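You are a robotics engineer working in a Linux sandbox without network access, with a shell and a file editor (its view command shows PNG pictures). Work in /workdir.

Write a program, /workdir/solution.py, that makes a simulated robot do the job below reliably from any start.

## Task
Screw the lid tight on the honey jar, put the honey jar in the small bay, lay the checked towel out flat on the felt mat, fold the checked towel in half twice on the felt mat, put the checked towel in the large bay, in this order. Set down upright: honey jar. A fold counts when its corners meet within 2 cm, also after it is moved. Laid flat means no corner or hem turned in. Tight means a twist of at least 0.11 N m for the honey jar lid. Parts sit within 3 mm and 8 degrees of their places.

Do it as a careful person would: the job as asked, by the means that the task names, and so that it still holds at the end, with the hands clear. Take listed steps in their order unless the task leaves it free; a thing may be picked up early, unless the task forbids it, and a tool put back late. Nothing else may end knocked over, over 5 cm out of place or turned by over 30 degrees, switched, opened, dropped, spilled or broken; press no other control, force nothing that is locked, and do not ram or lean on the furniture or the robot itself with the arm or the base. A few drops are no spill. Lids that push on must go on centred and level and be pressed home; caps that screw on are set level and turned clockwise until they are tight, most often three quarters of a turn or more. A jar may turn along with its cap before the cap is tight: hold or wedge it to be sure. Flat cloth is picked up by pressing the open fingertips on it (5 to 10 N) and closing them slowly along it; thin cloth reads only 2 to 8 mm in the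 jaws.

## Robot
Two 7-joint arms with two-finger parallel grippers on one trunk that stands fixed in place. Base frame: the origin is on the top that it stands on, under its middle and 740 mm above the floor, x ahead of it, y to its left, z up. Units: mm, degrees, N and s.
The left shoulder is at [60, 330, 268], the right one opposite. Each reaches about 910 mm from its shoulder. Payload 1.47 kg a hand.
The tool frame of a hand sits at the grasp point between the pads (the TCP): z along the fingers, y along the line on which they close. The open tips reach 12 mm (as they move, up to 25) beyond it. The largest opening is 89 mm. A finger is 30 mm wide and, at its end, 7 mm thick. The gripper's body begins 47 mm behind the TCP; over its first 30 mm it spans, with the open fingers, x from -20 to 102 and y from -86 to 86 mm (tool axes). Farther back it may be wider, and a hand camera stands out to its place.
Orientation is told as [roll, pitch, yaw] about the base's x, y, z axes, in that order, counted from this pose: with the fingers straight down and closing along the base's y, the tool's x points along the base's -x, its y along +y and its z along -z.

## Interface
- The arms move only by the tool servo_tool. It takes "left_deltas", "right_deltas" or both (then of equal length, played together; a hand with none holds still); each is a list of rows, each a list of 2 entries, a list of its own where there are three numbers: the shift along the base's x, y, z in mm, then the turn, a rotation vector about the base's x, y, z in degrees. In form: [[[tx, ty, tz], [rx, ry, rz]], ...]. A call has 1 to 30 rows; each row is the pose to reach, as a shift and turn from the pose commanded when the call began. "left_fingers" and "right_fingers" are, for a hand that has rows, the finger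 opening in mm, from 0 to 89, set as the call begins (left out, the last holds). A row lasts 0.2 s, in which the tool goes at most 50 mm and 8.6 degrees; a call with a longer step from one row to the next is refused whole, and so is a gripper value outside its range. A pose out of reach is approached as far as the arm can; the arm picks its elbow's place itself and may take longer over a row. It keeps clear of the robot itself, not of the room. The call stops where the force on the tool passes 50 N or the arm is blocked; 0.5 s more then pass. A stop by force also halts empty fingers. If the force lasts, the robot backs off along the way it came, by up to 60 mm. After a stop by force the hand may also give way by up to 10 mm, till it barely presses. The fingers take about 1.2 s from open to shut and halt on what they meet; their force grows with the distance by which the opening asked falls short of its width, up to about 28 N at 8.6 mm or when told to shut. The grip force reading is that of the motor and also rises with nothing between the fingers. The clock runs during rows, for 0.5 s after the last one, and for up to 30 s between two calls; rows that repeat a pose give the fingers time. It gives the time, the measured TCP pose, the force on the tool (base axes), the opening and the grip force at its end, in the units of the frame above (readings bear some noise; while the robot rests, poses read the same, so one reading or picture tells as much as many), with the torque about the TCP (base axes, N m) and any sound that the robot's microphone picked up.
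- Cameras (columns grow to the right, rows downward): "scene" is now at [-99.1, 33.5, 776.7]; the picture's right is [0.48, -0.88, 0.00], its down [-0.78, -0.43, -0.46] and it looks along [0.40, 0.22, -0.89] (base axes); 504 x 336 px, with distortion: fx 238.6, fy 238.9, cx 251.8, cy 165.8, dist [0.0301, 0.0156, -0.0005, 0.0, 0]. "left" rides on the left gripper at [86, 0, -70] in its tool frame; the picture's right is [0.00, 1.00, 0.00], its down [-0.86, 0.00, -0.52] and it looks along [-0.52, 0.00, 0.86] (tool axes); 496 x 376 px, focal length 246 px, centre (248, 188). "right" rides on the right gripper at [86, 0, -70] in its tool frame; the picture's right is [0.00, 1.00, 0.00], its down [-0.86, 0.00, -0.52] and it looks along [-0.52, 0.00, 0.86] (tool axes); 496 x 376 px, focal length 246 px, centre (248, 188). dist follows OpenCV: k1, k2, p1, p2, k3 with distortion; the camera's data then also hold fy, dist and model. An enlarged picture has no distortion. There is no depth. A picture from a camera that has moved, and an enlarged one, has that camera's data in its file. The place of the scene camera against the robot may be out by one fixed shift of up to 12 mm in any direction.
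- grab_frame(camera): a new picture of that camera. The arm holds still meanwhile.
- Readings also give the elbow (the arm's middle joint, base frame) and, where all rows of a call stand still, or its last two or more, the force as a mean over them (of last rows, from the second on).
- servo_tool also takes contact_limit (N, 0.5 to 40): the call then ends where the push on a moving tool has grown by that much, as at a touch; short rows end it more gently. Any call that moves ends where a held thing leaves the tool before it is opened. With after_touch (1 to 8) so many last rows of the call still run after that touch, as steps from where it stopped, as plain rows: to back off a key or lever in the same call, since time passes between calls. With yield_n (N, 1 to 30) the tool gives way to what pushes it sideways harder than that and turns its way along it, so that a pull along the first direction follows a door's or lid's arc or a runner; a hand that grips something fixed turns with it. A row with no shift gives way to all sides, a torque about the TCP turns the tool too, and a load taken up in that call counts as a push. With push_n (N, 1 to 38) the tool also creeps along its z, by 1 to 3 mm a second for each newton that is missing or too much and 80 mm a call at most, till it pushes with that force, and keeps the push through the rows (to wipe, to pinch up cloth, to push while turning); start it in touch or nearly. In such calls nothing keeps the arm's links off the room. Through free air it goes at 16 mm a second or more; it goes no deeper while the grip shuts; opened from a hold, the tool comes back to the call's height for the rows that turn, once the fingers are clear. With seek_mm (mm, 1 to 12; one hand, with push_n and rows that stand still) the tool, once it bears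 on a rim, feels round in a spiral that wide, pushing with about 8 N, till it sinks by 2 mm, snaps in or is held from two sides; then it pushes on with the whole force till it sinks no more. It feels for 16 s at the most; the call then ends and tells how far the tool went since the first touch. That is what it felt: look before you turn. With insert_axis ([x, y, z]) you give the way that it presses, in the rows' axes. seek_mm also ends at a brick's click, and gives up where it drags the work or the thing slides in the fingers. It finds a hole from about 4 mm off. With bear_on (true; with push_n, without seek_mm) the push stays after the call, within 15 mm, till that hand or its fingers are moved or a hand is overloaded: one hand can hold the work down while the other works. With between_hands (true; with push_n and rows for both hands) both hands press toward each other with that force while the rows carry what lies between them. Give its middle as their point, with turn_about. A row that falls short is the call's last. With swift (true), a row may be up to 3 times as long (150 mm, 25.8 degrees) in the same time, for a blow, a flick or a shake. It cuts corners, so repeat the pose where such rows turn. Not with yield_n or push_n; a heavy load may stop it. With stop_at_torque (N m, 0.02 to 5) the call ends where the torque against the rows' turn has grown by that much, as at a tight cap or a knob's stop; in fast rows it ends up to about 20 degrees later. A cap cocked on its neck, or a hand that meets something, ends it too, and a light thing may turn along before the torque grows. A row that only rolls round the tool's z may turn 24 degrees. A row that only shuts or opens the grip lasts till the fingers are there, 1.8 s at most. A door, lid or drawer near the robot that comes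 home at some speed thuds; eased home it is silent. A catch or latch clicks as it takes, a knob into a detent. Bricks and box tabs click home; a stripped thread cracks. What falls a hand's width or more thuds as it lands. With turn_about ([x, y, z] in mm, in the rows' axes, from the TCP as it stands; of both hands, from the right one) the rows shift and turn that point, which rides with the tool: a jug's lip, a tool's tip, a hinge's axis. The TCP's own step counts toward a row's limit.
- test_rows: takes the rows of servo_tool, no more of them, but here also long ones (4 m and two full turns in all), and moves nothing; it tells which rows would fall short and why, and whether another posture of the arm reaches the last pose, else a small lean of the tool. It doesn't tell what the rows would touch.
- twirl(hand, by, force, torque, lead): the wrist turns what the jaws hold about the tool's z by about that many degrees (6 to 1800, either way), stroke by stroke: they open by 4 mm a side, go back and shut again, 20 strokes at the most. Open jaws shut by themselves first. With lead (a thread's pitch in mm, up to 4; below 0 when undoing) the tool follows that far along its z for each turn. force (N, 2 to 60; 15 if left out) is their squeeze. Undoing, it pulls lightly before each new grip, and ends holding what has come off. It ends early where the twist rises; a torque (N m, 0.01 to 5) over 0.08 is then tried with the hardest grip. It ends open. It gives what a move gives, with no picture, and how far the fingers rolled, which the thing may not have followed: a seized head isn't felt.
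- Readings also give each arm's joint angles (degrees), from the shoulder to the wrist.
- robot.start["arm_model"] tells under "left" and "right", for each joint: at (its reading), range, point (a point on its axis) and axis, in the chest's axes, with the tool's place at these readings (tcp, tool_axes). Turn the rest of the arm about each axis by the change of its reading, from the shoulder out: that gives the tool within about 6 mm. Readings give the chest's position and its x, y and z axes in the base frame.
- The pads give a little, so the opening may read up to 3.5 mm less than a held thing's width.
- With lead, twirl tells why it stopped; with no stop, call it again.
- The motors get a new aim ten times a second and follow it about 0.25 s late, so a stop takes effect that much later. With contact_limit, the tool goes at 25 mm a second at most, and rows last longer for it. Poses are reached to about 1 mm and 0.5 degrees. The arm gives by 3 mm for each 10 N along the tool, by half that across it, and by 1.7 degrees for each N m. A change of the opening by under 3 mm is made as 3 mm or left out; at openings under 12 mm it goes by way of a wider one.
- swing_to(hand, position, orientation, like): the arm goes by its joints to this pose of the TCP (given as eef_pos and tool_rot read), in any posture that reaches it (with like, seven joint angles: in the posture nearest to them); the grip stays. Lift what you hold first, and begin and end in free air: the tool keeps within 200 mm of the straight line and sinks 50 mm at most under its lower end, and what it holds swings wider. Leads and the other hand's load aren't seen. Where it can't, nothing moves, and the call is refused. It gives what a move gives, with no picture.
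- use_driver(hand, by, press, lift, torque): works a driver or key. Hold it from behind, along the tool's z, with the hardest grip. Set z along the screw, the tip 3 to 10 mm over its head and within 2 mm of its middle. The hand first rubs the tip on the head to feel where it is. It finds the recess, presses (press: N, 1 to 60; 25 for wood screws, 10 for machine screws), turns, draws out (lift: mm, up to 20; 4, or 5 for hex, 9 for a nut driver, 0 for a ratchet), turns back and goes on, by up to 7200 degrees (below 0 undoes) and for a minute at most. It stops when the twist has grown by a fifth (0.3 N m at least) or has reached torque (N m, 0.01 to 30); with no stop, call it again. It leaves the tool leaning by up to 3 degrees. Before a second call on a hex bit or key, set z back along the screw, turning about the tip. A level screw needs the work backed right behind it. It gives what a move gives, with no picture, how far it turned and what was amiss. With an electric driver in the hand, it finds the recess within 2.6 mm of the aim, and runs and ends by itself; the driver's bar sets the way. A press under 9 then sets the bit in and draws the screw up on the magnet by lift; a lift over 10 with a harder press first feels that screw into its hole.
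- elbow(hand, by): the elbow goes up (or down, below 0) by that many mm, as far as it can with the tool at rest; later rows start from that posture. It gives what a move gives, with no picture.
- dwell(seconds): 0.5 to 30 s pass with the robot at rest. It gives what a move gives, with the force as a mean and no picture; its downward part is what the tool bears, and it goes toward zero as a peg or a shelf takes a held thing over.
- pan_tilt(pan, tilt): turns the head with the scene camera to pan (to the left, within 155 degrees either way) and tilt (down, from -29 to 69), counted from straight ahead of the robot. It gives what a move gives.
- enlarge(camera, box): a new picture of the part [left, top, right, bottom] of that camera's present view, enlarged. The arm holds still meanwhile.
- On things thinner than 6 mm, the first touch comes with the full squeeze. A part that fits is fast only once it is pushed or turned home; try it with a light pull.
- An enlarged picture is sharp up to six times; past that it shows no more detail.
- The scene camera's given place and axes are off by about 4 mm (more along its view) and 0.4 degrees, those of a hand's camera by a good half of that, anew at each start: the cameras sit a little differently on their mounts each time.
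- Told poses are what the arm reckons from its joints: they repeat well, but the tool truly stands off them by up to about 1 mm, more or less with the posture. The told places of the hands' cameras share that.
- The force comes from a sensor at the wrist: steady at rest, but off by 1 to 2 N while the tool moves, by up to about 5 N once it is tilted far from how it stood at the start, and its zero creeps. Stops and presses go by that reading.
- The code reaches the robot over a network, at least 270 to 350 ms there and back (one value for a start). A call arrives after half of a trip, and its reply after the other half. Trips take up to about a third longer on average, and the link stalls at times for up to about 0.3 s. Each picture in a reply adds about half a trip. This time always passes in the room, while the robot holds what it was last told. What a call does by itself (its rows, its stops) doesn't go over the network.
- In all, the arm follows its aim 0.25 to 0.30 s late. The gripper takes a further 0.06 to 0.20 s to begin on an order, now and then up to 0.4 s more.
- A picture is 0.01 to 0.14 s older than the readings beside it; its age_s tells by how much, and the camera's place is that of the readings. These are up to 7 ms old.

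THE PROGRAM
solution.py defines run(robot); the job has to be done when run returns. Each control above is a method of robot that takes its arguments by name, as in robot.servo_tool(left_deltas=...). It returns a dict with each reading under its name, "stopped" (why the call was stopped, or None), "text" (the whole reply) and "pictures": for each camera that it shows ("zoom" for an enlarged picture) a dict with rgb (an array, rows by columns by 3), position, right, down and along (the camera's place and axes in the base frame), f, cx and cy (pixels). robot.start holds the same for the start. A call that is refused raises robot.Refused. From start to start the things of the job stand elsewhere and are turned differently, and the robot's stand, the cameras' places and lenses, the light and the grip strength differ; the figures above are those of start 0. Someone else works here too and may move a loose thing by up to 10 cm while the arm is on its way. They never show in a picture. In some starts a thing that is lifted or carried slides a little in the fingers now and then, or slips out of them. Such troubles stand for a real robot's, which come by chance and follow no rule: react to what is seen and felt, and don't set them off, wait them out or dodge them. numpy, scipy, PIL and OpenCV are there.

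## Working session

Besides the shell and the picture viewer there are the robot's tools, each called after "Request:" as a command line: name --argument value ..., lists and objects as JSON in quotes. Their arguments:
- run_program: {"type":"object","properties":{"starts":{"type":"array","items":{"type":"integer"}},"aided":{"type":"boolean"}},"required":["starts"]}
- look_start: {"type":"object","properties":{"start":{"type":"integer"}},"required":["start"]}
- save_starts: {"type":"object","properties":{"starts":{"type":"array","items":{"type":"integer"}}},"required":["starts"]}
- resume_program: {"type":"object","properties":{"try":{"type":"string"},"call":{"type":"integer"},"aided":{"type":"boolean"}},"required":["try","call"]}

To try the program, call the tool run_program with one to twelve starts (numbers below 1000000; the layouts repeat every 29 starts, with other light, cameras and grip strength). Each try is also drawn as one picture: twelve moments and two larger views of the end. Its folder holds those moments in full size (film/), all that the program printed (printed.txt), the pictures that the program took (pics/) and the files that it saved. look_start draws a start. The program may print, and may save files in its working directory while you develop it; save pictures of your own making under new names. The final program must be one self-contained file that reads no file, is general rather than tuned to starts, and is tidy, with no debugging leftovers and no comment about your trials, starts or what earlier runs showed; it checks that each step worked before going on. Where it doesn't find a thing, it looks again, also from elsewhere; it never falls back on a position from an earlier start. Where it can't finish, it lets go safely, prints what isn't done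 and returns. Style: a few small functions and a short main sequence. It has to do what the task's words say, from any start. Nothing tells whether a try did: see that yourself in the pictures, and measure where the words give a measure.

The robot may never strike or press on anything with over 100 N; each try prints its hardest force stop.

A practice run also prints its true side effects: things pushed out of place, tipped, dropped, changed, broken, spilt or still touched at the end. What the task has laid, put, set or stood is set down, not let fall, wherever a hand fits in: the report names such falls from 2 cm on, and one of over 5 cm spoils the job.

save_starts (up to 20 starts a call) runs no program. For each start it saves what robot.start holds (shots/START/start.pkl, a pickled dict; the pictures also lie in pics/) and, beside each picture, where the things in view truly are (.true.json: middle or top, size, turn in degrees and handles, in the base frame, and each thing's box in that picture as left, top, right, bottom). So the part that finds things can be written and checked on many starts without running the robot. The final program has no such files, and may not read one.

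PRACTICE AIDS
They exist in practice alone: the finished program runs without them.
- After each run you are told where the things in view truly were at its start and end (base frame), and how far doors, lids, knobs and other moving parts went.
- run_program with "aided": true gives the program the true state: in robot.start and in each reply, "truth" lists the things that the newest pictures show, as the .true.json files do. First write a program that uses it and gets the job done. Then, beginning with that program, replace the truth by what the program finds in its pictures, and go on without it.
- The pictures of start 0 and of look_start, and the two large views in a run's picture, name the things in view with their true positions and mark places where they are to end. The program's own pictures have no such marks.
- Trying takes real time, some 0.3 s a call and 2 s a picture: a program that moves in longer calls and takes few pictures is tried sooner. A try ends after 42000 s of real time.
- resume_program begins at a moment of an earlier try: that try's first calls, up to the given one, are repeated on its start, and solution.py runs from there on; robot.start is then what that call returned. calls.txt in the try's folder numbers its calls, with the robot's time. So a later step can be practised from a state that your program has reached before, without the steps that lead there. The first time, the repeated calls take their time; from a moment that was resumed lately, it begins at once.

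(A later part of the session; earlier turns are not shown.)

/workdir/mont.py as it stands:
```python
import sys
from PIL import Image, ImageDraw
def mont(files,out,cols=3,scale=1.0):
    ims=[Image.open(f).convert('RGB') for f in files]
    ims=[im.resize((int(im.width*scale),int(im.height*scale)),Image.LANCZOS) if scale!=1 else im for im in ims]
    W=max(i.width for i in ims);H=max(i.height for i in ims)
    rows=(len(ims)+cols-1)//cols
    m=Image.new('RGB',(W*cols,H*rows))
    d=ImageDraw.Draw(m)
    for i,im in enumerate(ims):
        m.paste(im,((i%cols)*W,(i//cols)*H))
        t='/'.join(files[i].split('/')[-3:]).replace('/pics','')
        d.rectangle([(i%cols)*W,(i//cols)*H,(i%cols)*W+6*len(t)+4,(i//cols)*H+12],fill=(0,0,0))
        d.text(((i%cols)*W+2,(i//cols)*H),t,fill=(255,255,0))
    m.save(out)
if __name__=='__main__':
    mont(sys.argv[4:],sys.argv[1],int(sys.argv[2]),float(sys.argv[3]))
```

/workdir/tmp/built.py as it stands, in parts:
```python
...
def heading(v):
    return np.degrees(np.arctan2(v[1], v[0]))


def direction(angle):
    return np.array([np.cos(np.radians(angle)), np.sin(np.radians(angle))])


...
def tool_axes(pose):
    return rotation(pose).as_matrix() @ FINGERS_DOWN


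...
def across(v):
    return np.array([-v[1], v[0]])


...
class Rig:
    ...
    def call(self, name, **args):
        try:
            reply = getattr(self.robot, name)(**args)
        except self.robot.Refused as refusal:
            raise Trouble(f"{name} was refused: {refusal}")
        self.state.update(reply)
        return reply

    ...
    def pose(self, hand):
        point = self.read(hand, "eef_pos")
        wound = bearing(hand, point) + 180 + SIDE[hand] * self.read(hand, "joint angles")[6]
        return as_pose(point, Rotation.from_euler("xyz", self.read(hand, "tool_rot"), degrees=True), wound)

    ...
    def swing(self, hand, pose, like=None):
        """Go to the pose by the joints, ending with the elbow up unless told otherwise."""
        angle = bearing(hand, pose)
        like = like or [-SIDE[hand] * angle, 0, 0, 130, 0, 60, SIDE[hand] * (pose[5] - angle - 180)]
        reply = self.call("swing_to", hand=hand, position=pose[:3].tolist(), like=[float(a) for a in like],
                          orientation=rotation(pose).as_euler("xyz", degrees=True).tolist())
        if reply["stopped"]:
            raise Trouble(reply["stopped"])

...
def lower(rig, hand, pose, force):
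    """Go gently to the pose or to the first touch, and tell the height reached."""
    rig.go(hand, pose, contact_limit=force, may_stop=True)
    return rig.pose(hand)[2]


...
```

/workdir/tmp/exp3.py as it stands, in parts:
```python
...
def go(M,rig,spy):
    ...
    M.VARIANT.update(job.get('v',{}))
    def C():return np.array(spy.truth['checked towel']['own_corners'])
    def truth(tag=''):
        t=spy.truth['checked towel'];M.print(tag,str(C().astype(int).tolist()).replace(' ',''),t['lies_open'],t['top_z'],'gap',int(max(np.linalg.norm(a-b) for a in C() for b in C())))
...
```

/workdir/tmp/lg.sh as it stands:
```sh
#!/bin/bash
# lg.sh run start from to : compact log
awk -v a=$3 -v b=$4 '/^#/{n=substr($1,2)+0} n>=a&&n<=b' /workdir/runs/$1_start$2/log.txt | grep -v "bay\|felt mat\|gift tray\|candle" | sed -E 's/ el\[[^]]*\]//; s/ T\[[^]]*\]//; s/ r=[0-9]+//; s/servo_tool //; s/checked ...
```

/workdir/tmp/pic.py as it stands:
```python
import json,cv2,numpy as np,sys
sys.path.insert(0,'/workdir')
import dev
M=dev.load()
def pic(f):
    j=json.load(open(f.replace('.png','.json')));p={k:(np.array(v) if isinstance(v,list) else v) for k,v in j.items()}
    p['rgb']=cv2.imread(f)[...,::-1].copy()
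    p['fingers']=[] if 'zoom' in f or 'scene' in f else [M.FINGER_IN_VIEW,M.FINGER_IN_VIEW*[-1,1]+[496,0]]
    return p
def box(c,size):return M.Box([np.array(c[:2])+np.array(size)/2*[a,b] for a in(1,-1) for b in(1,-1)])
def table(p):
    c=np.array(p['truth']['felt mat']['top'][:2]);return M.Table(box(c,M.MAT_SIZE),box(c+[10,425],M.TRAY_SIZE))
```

View /workdir/tmp/m.png

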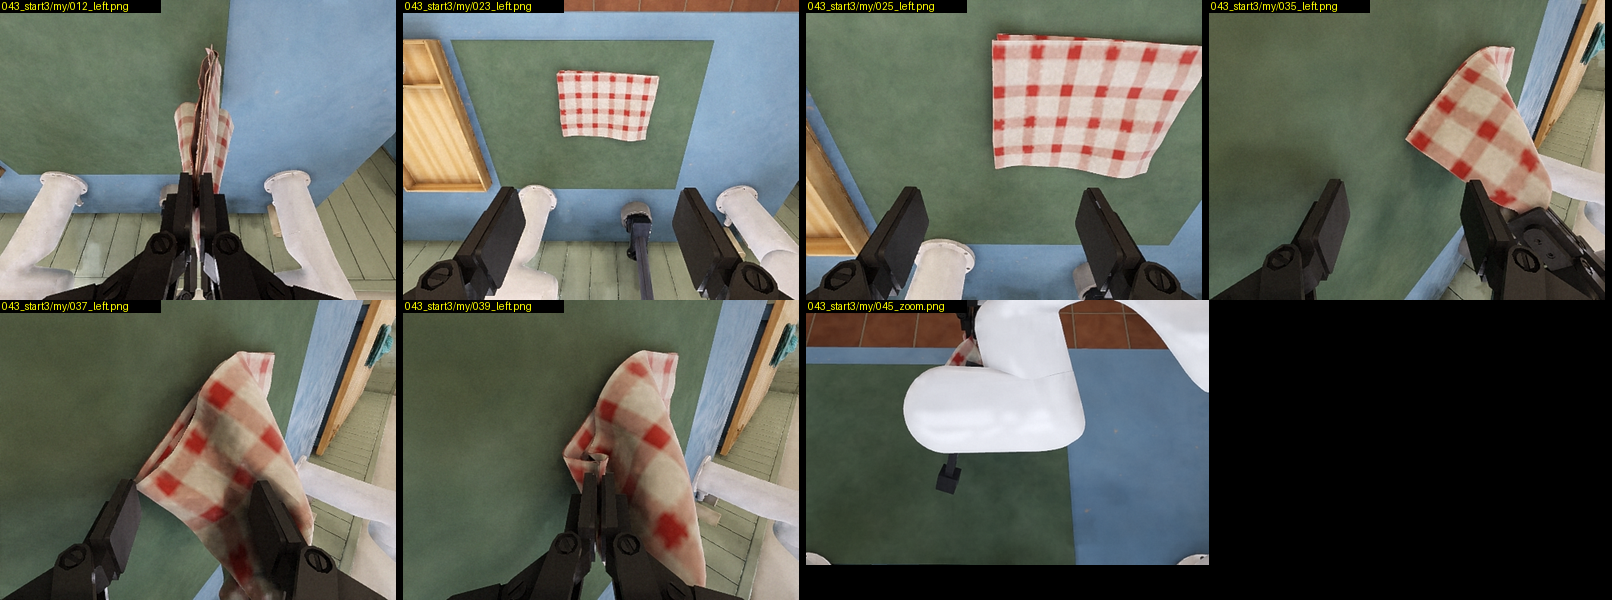

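```bash
cd /workdir; tmp/lg.sh 043 3 24 50 | cut -c1-260; grep -A2 '^#4[3-8]' runs/043_start3/log.txt | grep -o 'el\[.*' ; cd tmp; python3 - <<'EOF'
from pic import *
ims=[]
for n in('035','037','039'):
    p=pic(f'../runs/043_start3/my/{n}_left.png');im=cv2.resize(p['rgb'][...,::-1],None,fx=1.1,fy=1.1)
    c=np.array(p['truth']['checked towel']['own_corners']).mean(0)
    for name,q in dict(A=(469,217,5),D=c,B=(290,0,5),C0=(305,224,5),M0=(387,220,5),M40=(387,210,45)).items():
        r=np.array(q)-p['position'];z=r@p['along'];u=(r@p['right']/z*p['f']+p['cx'])*1.1;v=(r@p['down']/z*p['f']+p['cy'])*1.1
        cv2.circle(im,(int(u),int(v)),3,(0,255,255),-1);cv2.putText(im,name,(int(u)+4,int(v)),0,.5,(0,255,255),1)
    ims.append(im)
cv2.imwrite('m.png',np.hstack(ims))
EOF
```

```text
#24 t=413.3 swing_to travel<look   l [380.7 207.9 169.5] [ 0 0 180] F[0.2 0.9 0.8] w=88.7/0.0 j7=20 
#25 t=413.3 grab_frame look<see_side camera=left >>> side [array([304.8,224. ]),array([469.2,217.5])] 
#26 t=416.0 clamp_packet<stow_towel left=70  l [391.1 310.2 146.9] [ 48 0 178] F[-2.7 -0.2 -2.4] w=70.1/0.2 j7=-49 
#27 t=419.9 swing_to travel<clamp_packet   r [280.3 167.3 155. ] [ 0 -25 -47] F[ 0.6 -0.4 -0.3] w=88.7/0.1 j7=-60 
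#28 t=421.1 press<pinch right=56  r [321.2 207.7 109.2] [ 0 -25 -47] F[-0.1 -0.4 0.1] w=56.1/0.1 j7=-63 
#29 t=422.6 press<pinch   r [320.7 205.7 34.3] [ 0 -25 -47] F[ 0.2 -0.4 0.3] w=56.1/0.0 j7=-62 
#30 t=424.1 press<pinch push_n=7 right=56  r [322.2 204.2 28.9] [ 0 -25 -47] F[-1.2 -0.8 4.9] w=56.7/1.7 j7=-62  * [[445,0,4],[454,-8,7],[452,-14,5],[447,-12,4]] open=0.26 top=29 
#31 t=427.8 nip<pinch push_n=7 right=0  r [322. 204.4 31.7] [ 0 -25 -47] F[-2.9 -2.7 7.8] w=4.0/22.6 j7=-62  * [[444,2,4],[445,0,9],[443,-6,7],[443,-6,5]] open=0.23 top=33 
#32 t=429.0 rise<nip   r [322.2 202.9 41.1] [ 0 -25 -47] F[ 0.2 -0.6 -0.1] w=4.0/22.2 j7=-62  * [[444,2,4],[445,0,9],[444,-6,7],[443,-6,5]] open=0.23 top=37 
#33 t=430.9 clamp_packet<stow_towel   r [331.6 188.7 118.9] [ 9 -32 -20] F[-0.2 -0.6 -0.4] w=4.0/21.8 j7=-73  * [[446,15,4],[445,16,9],[444,9,7],[445,8,5]] open=0.2 top=111 
#34 t=432.3 clamp_packet<stow_towel   l [389.6 285. 56.1] [ 48 0 178] F[-2.4 -0.1 -2.5] w=70.1/0.0 j7=-66 
#35 t=432.3 grab_frame clamp_packet<stow_towel camera=left 
#36 t=434.9 clamp_packet<stow_towel   l [386.2 195.4 57. ] [ 48 0 178] F[-2.3 3.2 -1.9] w=70.1/0.1 j7=-61  * [[446,15,4],[445,16,9],[443,9,7],[445,8,5]] open=0.18 top=110 
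#37 t=434.9 grab_frame clamp_packet<stow_towel camera=left  * [[446,15,4],[444,16,9],[443,9,7],[445,8,5]] open=0.18 top=110 
#38 t=438.1 clamp_packet<stow_towel left=0  l [386.3 195. 56.7] [ 48 0 178] F[-2.7 0. -2.4] w=2.8/22.5 j7=-61  * [[446,15,4],[444,16,9],[442,9,7],[445,8,5]] open=0.17 top=111 
#39 t=438.1 grab_frame clamp_packet<stow_towel camera=left 
#40 t=440.6 slip_off<clamp_packet right=22  r [331.4 189.1 118.3] [ 9 -32 -20] F[ 0.1 -0.3 -0.1] w=21.7/0.1 j7=-73  * [[446,15,4],[444,15,9],[442,9,7],[445,8,5]] open=0.18 top=108 
#41 t=442.2 slip_off<clamp_packet   r [289.9 190.4 181. ] [ 9 -32 -20] F[ 0.4 -0.3 -0.6] w=22.0/0.1 j7=-71  * [[446,15,4],[444,17,10],[442,9,7],[445,9,5]] open=0.18 top=73 
#42 t=443.9 clamp_packet<stow_towel   r [270.6 40.2 221.1] [ 9 -32 -20] F[ 0.1 -0.3 0. ] w=22.0/0.0 j7=-57 
#43 t=448.0 stow_towel<<module>   l [380.1 46.9 285.4] [ 0 0 178] F[ 0.3 1.1 -0.1] w=2.8/21.6 j7=38  * [[412,-2,65],[375,-13,56],[366,-5,43],[363,3,45]] open=0.09 top=275 
#44 t=449.4 pan_tilt overview<stow_towel pan=0 tilt=60  * [[399,44,54],[366,12,50],[362,11,40],[358,17,42]] open=0.08 top=275 
#45 t=449.4 enlarge overview<stow_towel camera=scene box=[156,102,348,230]  * [[411,23,58],[373,-1,53],[369,-1,43],[365,5,44]] open=0.08 top=275 
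#46 t=454.0 swing_to travel<park   r [ 339.6 -580.3 250. ] [ 0 0 138] F[ 0.3 -0.6 0. ] w=22.0/0.1 j7=0  * [[405,34,56],[370,6,52],[366,5,41],[362,11,43]] open=0.08 top=275 
#47 t=456.1 travel<park right=89  r [ 339.9 -580. 249.8] [ 0 0 138] F[ 0.2 -0.5 -0.3] w=88.7/0.0 j7=0  * [[405,34,56],[370,6,51],[366,5,41],[362,11,43]] open=0.09 top=275 
#48 t=461.1 carry<stow_towel   l [256.1 501.4 280.8] [ -2 -2 -114] F[-0.1 1.4 0.2] w=2.8/21.8 j7=47  ! the left forearm leant on something,up to 42 N  ! stopped in row 21 (left hand): the arm was blocked (forearm on something outside)  * [[259,520,50],[290,481
el[ 59 326 566] j7=38
el[  25 -301  562] j7=0
el[  25 -301  562] j7=0
el[-127  350  499] j7=47
```

View /workdir/tmp/m.png

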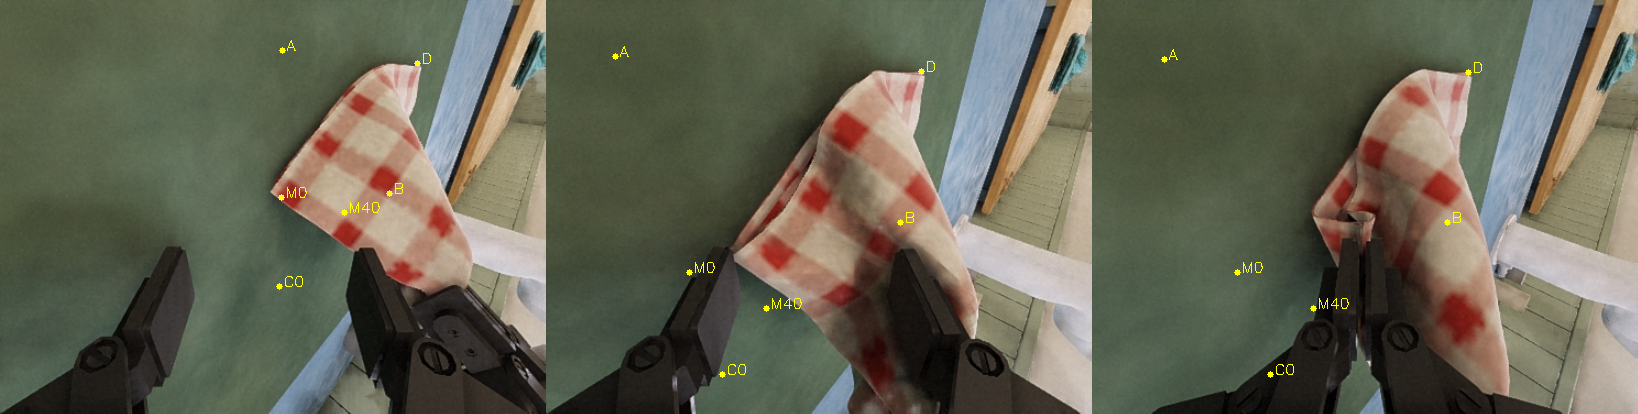

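```bash
cd /workdir; cat > tmp/job.py <<'EOF'
import json,sys
def q(*jobs): json.dump([j if isinstance(j,dict) else {'do':j} for j in jobs],open('/workdir/tmp/queue.json','w'))
SPADE='''
crease=np.array([387.,220.5]);outward=direction(87.7)
def spade(inset,z,tilt,w=89):
    p=np.array([0,0,0,*(tilt*across(outward)),90+heading(outward)]);A=tool_axes(p);s=np.sign(A[:2,1]@outward)
    p[:3]=np.array([*(crease-inset*outward),z+7*np.sin(np.radians(tilt))])-A@[0,s*w/2,FINGER_REACH-13*(max(w-22,0)/67)**2];return p
zoom=lambda:rig.call('enlarge',camera='left',box=[40,110,330,330])
'''
EOF
cd tmp; python3 - <<'EOF'
from job import *
q(SPADE+'''
rig.go('left',spade(-10,30,8));lower(rig,'left',spade(-10,0,8),2);z=rig.pose('left')[2]-spade(-10,0,8)[2];M.print('z',z);z+=0.7;zoom()
rig.go('left',spade(-10,z,8),spade(12,z,8),step=6);zoom();truth()
rig.go('left',spade(20,z+10,20),spade(30,z+20,35),step=5,turn=5);zoom();truth()
rig.go('left',spade(42,z+14,48),step=5,turn=5);zoom();truth()
rig.go('left',spade(62,z+4,48),step=5,turn=5);zoom();truth()
''')
EOF
```

```text
(no output)
```

Request:
resume_program --try "043_start3" --call 202 --aided true

```text
start 3: the program ran to its end; ended at 430 s after 11 calls; force stops 0; side effects: gift towel is still touched; picture: runs/044_start3/film.png
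truly, at the start (base frame, mm): honey jar middle [442.0, -174.0, 31.0], turned -157.0 degrees; honey jar lid middle [188.0, -174.0, 6.0], turned -61.0 degrees; small bay top [477.0, 585.0, 6.0], turned 90.0 degrees; checked towel middle [339.0, 221.0, 26.0], its own corners [[237.0, 115.0, 5.0], [281.0, 251.0, 4.0], [437.0, 284.0, 4.0], [399.0, 149.0, 22.0]], 25% lying open; felt mat top [315.0, 160.0, 3.0], turned 90.0 degrees; large bay top [280.0, 585.0, 6.0], turned 90.0 degrees; gift tray middle [325.0, 585.0, 20.0], turned -90.0 degrees
truly, at the end (base frame, mm): honey jar middle [479.0, 583.0, 37.0], turned -129.0 degrees; honey jar lid middle [479.0, 583.0, 64.0], turned 54.0 degrees; small bay top [477.0, 585.0, 6.0], turned 90.0 degrees; checked towel middle [382.0, 97.0, 10.0], its own corners [[445.0, -1.0, 4.0], [454.0, -10.0, 7.0], [452.0, -15.0, 5.0], [447.0, -13.0, 4.0]], 21% lying open; felt mat top [315.0, 160.0, 3.0], turned 90.0 degrees
22:51:56

z 3.0445025100285683
 [[445,-1,4],[454,-9,7],[452,-14,5],[447,-12,4]] 0.25 29.0 gap 14
 [[445,-1,4],[454,-9,7],[452,-14,5],[447,-12,4]] 0.24 43.0 gap 14
 [[445,-1,4],[454,-9,7],[452,-14,5],[447,-12,4]] 0.23 45.0 gap 14
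 [[445,-1,4],[454,-10,7],[452,-15,5],[447,-13,4]] 0.21 45.0 gap 15
22:54:17
```

```bash
cd /workdir; python3 mont.py tmp/m.png 3 1 runs/044_start3/my/*.png; tmp/lg.sh 044 3 1 20 | grep -v enlarge | cut -c1-150
```

```text
#1 t=415.7 <module><run   l [385.8 188.7 49.1] [ 8 0 178] F[ 0. 0.8 -0.3] w=88.7/0.0 j7=3  * honey jar [479,583,37] yaw=-129 tilt=0  * [[445,0,4],[454
#2 t=418.0 lower<<module> contact_limit=2  l [385.9 188.5 21.6] [ 8 0 178] F[-0.4 1.1 1.6] w=88.7/0.0 j7=0 >>> z 3.0445025100285683 
#4 t=420.4 <module><run   l [384.6 165.8 22.2] [ 8 0 178] F[-0.5 2.1 0.6] w=88.7/0.1 j7=2  * [[445,-1,4],[454,-9,7],[452,-14,5],[447,-12,4]] open=0.25
#6 t=423.8 <module><run   l [384.6 160.1 63.4] [ 35 0 178] F[-2.1 0.3 -1.5] w=88.7/0.1 j7=-43  * [[445,-1,4],[454,-9,7],[452,-14,5],[447,-12,4]] open=
#8 t=426.6 <module><run   l [383.3 157.9 63.1] [ 48 0 178] F[-2.3 -0.2 -2.7] w=88.7/0.1 j7=-57  * [[445,-1,4],[454,-9,7],[452,-14,5],[447,-12,4]] open
#10 t=429.1 <module><run   l [383.9 137.2 53.7] [ 48 0 178] F[-3.7 0.4 -0.5] w=89.3/0.6 j7=-58  * [[445,-1,4],[454,-10,7],[452,-15,5],[447,-13,4]] ope
```

View /workdir/tmp/m.png

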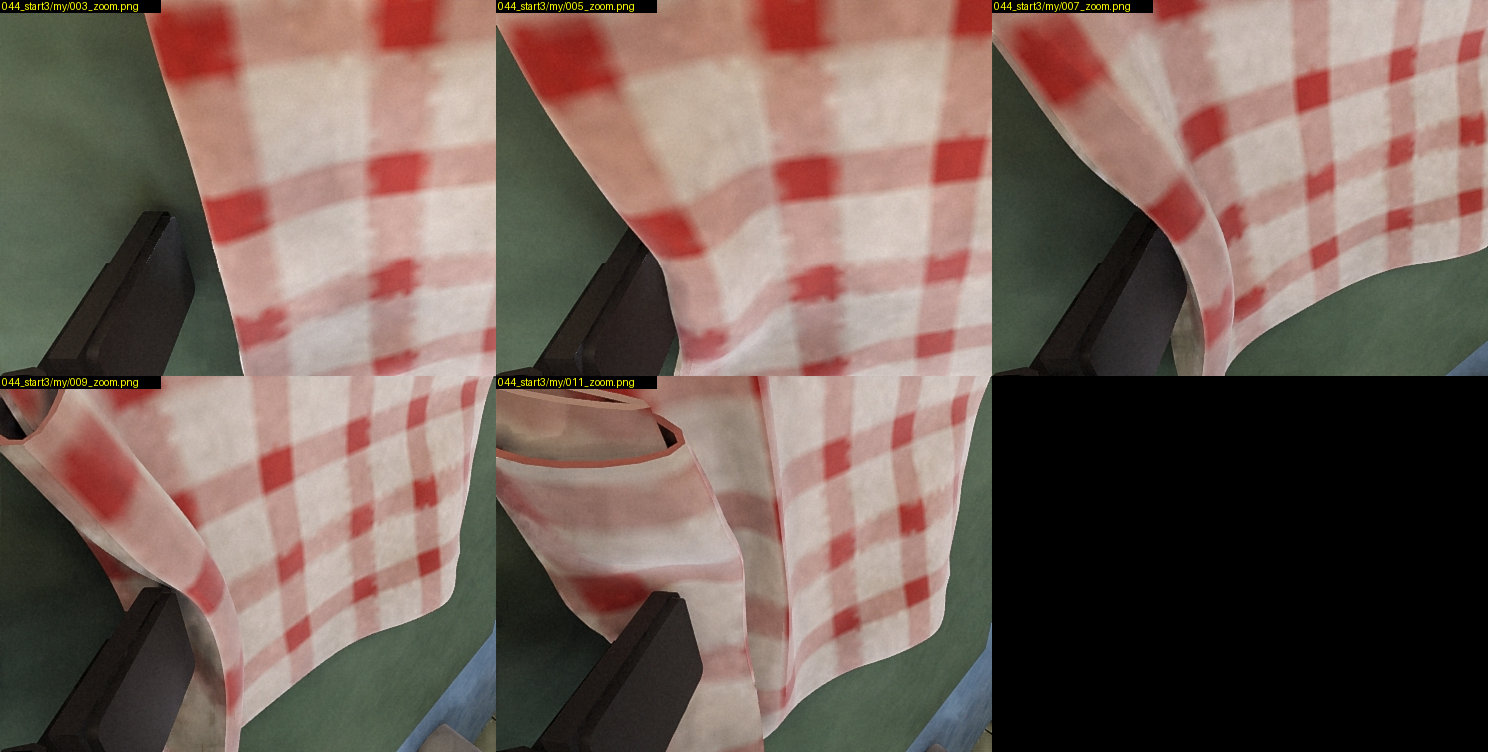

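```bash
cd /workdir && wc -l src/*.py && cat src/a_motion.py src/c_moves.py
```

```text
  227 src/a_motion.py
  231 src/b_vision.py
   62 src/c_moves.py
  203 src/d_jar.py
  166 src/e_cloth.py
  125 src/f_towel.py
  150 src/g_fold.py
   40 src/h_main.py
 1204 total
"""Close the honey jar, stow it, then spread, fold and stow the checked towel."""
import cv2
import numpy as np
from scipy.spatial.transform import Rotation

HANDS = ("left", "right")
OTHER = {"left": "right", "right": "left"}
SIDE = {"left": 1, "right": -1}
SHOULDER = {hand: np.array([60.0, 330.0 * SIDE[hand], 268.0]) for hand in HANDS}
UPPER_ARM, FOREARM, WRIST_OFFSET, HAND_LENGTH = 297.6, 351.0, 76.0, 247.0
FINGER_REACH, FINGER_HALF_WIDTH = 24.5, 15.0
FINGERS_DOWN = np.diag([-1.0, 1.0, -1.0])
AHEAD, LEFTWARD = np.eye(2)
OPEN = 89
PEDESTALS = [(SHOULDER[hand][:2], 67, 0, 340) for hand in HANDS] + [(np.array([15.0, 0.0]), 85, 0, 340)]
FINGER_IN_VIEW = np.array([[0, 376], [0, 325], [55, 305], [118, 216], [158, 216], [170, 275], [145, 376]])

LID_WIDTH, LID_HEIGHT, LID_ON_JAR, JAR_HEIGHT, HONEY_LEVEL = 49.0, 12.0, 65.5, 62.0, 56.0
TOWEL_SIZE = (325.0, 452.0)
LAYER = 1.5
MAT_SIZE, MAT_TOP = (410.0, 550.0), 3.0
TRAY_SIZE, TRAY_HEIGHT, TRAY_FLOOR = (400.0, 244.0), 40.0, 6.0
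TRAY_DIVIDER, SMALL_BAY, LARGE_BAY = 107.0, 152.0, -45.0


class Trouble(Exception):
    """A step did not work."""


# ---------------------------------------------------------------- poses
# A pose is [x, y, z, tilt about x, tilt about y, yaw]: the hand points down,
# turns by the yaw, and is then tilted by that rotation vector.

def unit(v):
    return np.asarray(v, float) / max(np.linalg.norm(v), 1e-9)


def heading(v):
    return np.degrees(np.arctan2(v[1], v[0]))


def direction(angle):
    return np.array([np.cos(np.radians(angle)), np.sin(np.radians(angle))])


def bearing(hand, point):
    return heading(np.asarray(point[:2]) - SHOULDER[hand][:2])


def radius(hand, point):
    return np.linalg.norm(np.asarray(point[:2]) - SHOULDER[hand][:2])


def rotation(pose):
    tilt = Rotation.from_rotvec([pose[3], pose[4], 0], degrees=True)
    return tilt * Rotation.from_euler("z", pose[5], degrees=True)


def tool_axes(pose):
    return rotation(pose).as_matrix() @ FINGERS_DOWN


def as_pose(point, turn, about):
    """The pose for this rotation, with the yaw counted nearest to `about`."""
    up = turn.apply([0, 0, 1])
    tilt = Rotation.from_rotvec(unit(np.cross([0, 0, 1], up)) * np.arccos(np.clip(up[2], -1, 1)))
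    yaw = heading((tilt.inv() * turn).apply([1, 0, 0]))
    return np.array([*point, *tilt.as_rotvec(degrees=True)[:2], about + (yaw - about + 180) % 360 - 180])


def swivel(pose, pivot, target, turn=(0, 0, 0)):
    """The pose turned about the pivot by a rotation vector, and shifted so that the pivot comes to the target."""
    spin = Rotation.from_rotvec(turn, degrees=True)
    return as_pose(target + spin.apply(pose[:3] - pivot), spin * rotation(pose), pose[5] + turn[2])


def placed(pose, xy=None, z=None):
    """The pose moved to another place or height, turned as before."""
    pose = np.array(pose, float)
    if xy is not None:
        pose[:2] = xy[:2]
    if z is not None:
        pose[2] = z
    return pose


def across(v):
    return np.array([-v[1], v[0]])


def yaw_along(line, about):
    """The yaw nearest to `about` at which the fingers close across the line."""
    return about + (heading(line) - about + 90) % 180 - 90


def reach(hand, point, yaw, axis=None, lean=0):
    """A pose at the point, tilted about the axis no further from `lean` than the arm needs.

    The wrist must be neither too near the shoulder nor too far from it, and the
    elbow must stay ahead of the wall behind the robot.
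    """
    out = np.append(direction(bearing(hand, point)), 0)
    axis = np.array([out[1], -out[0], 0]) if axis is None else np.append(axis[:2], 0)
    angles = np.arange(-60.0, 61.0)
    along = Rotation.from_rotvec(np.outer(angles, axis), degrees=True).apply([0, 0, -1])
    offset = out - (along @ out)[:, None] * along
    offset /= np.linalg.norm(offset, axis=1, keepdims=True)
    wrist = np.asarray(point) - HAND_LENGTH * along - WRIST_OFFSET * offset - SHOULDER[hand]
    span, level = np.linalg.norm(wrist, axis=1), np.hypot(wrist[:, 0], wrist[:, 1])
    bend = np.arccos(np.clip((UPPER_ARM**2 + span**2 - FOREARM**2) / (2 * UPPER_ARM * span), -1, 1))
    rise = np.arctan2(wrist[:, 2], level) + bend
    elbow_x = SHOULDER[hand][0] + UPPER_ARM * np.cos(rise) * wrist[:, 0] / np.maximum(level, 1)
    strain = np.maximum(0, 165 - span) + np.maximum(0, span - 620) + np.maximum(0, -55 - elbow_x)
    strain += np.maximum(0, 100 - wrist @ out)
    angle = angles[np.argmin(strain + 0.05 * np.abs(angles - lean))]
    return np.array([*point, *(angle * axis[:2]), yaw], float)


def touching_point(pose):
    """Where on the finger ends, in the tool's axes, a hand in this pose bears on the table."""
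    slant = np.clip(tool_axes(pose)[2, 0] / 0.3, -1, 1)
    return np.array([-0.6 * FINGER_HALF_WIDTH * slant, 0, FINGER_REACH])


def tip_offset(pose, point=None):
    """From the TCP to that point of the finger ends, taken at their lowest height."""
    axes = tool_axes(pose)
    offset = axes @ (touching_point(pose) if point is None else point)
    offset[2] = FINGER_REACH * axes[2, 2] - FINGER_HALF_WIDTH * abs(axes[2, 0])
    return offset


def tips_at(pose, xy, z, point=None):
    """The pose shifted so that the finger ends come to this place and height."""
    return np.append(np.append(xy, z) - tip_offset(pose, point), pose[3:])


def leaning(xy, toward, lean, yaw, z=MAT_TOP + LAYER):
    """The pose with the wrist leaning that way, in which the lower corners of the finger ends come to this place."""
    pose = np.array([0, 0, 0, *(lean * across(toward)), yaw], float)
    return tips_at(pose, xy, z, [-FINGER_HALF_WIDTH * np.sign(tool_axes(pose)[2, 0]), 0, FINGER_REACH])


# ---------------------------------------------------------------- the robot

class Rig:
    """The robot with its latest readings, moved by absolute poses."""

    def __init__(self, robot):
        self.robot = robot
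        self.state = dict(robot.start)
        self.taken = {}  # hand: the pose in which it took the jar or the lid
        self.pinched = {}  # hand: the point of its finger ends that holds the towel

    def call(self, name, **args):
        try:
            reply = getattr(self.robot, name)(**args)
        except self.robot.Refused as refusal:
            raise Trouble(f"{name} was refused: {refusal}")
        self.state.update(reply)
        return reply

    def read(self, hand, name):
        return np.array(self.state[f"{hand}_{name}"], float)

    def width(self, hand):
        return self.state[f"{hand}_gripper_width"]

    def pose(self, hand):
        point = self.read(hand, "eef_pos")
        wound = bearing(hand, point) + 180 + SIDE[hand] * self.read(hand, "joint angles")[6]
        return as_pose(point, Rotation.from_euler("xyz", self.read(hand, "tool_rot"), degrees=True), wound)

    def move(self, ways, fingers=None, step=45, turn=8, rest=0, may_stop=False, **options):
        """Take each hand through its list of poses, in step with the other."""
        rows = {hand: [self.pose(hand)] for hand in ways}
        for goals in zip(*ways.values()):
            gaps = [goal - rows[hand][-1] for hand, goal in zip(ways, goals)]
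            count = max(max(np.linalg.norm(g[:3]) / step, np.linalg.norm(g[3:]) / turn) for g in gaps)
            for hand, goal in zip(ways, goals):
                rows[hand] += list(np.linspace(rows[hand][-1], goal, int(count) + 2)[1:])
        for hand in ways:
            rows[hand] += rows[hand][-1:] * rest
        for first in range(0, len(next(iter(rows.values()))) - 1, 30):
            args = {f"{hand}_fingers": width for hand, width in (fingers or {}).items()}
            for hand in ways:
                base, *poses = rows[hand][first:first + 31]
                args[f"{hand}_deltas"] = [self.row(base, pose) for pose in poses]
            stopped = self.call("servo_tool", **args, **options)["stopped"]
            if stopped and not may_stop:
                raise Trouble(stopped)
            if stopped:
                return stopped
        return None

    @staticmethod
    def row(base, pose):
        turn = (rotation(pose) * rotation(base).inv()).as_rotvec(degrees=True)
        return [(pose[:3] - base[:3]).tolist(), turn.tolist()]

    def go(self, hand, *poses, fingers=None, **options):
        return self.move({hand: poses}, None if fingers is None else {hand: fingers}, **options)

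    def grip(self, hands, width, rows=1, **options):
        """Set the opening with the hands at rest."""
        for hand in hands:
            options[f"{hand}_deltas"] = [[[0, 0, 0], [0, 0, 0]]] * rows
            options[f"{hand}_fingers"] = width
        self.call("servo_tool", **options)

    def swing(self, hand, pose, like=None):
        """Go to the pose by the joints, ending with the elbow up unless told otherwise."""
        angle = bearing(hand, pose)
        like = like or [-SIDE[hand] * angle, 0, 0, 130, 0, 60, SIDE[hand] * (pose[5] - angle - 180)]
        reply = self.call("swing_to", hand=hand, position=pose[:3].tolist(), like=[float(a) for a in like],
                          orientation=rotation(pose).as_euler("xyz", degrees=True).tolist())
        if reply["stopped"]:
            raise Trouble(reply["stopped"])

    def picture(self, hand):
        picture = self.call("grab_frame", camera=hand)["pictures"][hand]
        return dict(picture, fingers=[FINGER_IN_VIEW, FINGER_IN_VIEW * [-1, 1] + [picture["rgb"].shape[1], 0]])

    def overview(self):
        """The table between the arms, as the head sees it."""
        self.call("pan_tilt", pan=0, tilt=60)
        return dict(self.call("enlarge", camera="scene", box=[156, 102, 348, 230])["pictures"]["zoom"], fingers=[])
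# ---------------------------------------------------------------- getting about

CLEAR_HEIGHT = 140


def withdraw(rig, hand):
    """Draw the hand back along its fingers until it is above the things on the table."""
    pose = rig.pose(hand)
    back = -tool_axes(pose)[:, 2]
    if pose[2] < CLEAR_HEIGHT - 10:
        rig.go(hand, pose + np.append(back * (CLEAR_HEIGHT - pose[2]) / max(back[2], 0.7), [0, 0, 0]))


def travel(rig, hand, pose):
    """Bring the empty hand, wide open, to a pose above the table."""
    withdraw(rig, hand)
    gap = pose - rig.pose(hand)
    if np.linalg.norm(gap[:3]) < 200 and np.linalg.norm(gap[3:]) < 50:
        rig.go(hand, pose, fingers=OPEN)
        return
    rig.swing(hand, pose)
    if rig.width(hand) < OPEN - 2:
        rig.grip([hand], OPEN)


def park(rig, hand):
    point = [340, 580 * SIDE[hand], 250]
    if np.linalg.norm(rig.pose(hand)[:3] - point) > 20:
        travel(rig, hand, reach(hand, point, bearing(hand, point) + 180))


def look(rig, hand, xy, z, yaw=None):
    travel(rig, hand, reach(hand, [*xy[:2], z], bearing(hand, xy) + 180 if yaw is None else yaw))
    return rig.picture(hand)


def search(rig, hand, name, finder, viewpoints):
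    """Look from one viewpoint after another until the finder sees the thing."""
    for x, y, z, yaw in viewpoints:
        found = finder(look(rig, hand, (x, y), z, yaw))
        if found is not None:
            return found
    raise Trouble(f"the {name} was not found")


def lower(rig, hand, pose, force):
    """Go gently to the pose or to the first touch, and tell the height reached."""
    rig.go(hand, pose, contact_limit=force, may_stop=True)
    return rig.pose(hand)[2]


def survey(rig):
    """Find the mat and the tray."""
    park(rig, "right")
    mat = search(rig, "left", "felt mat", find_mat,
                 [(440, 160, 430, 180), (400, 60, 430, 180), (460, 260, 430, 180), (330, 0, 430, 130)])
    return Table(mat, locate_tray(rig, mat.at(10, 425)))


def locate_tray(rig, near):
    shifts = [(120, 0, 400, 180), (160, -60, 430, 180), (60, 60, 400, 230), (100, -150, 430, 150)]
    return search(rig, "left", "tray", find_tray, np.add(shifts, [*near, 0, 0]))
```

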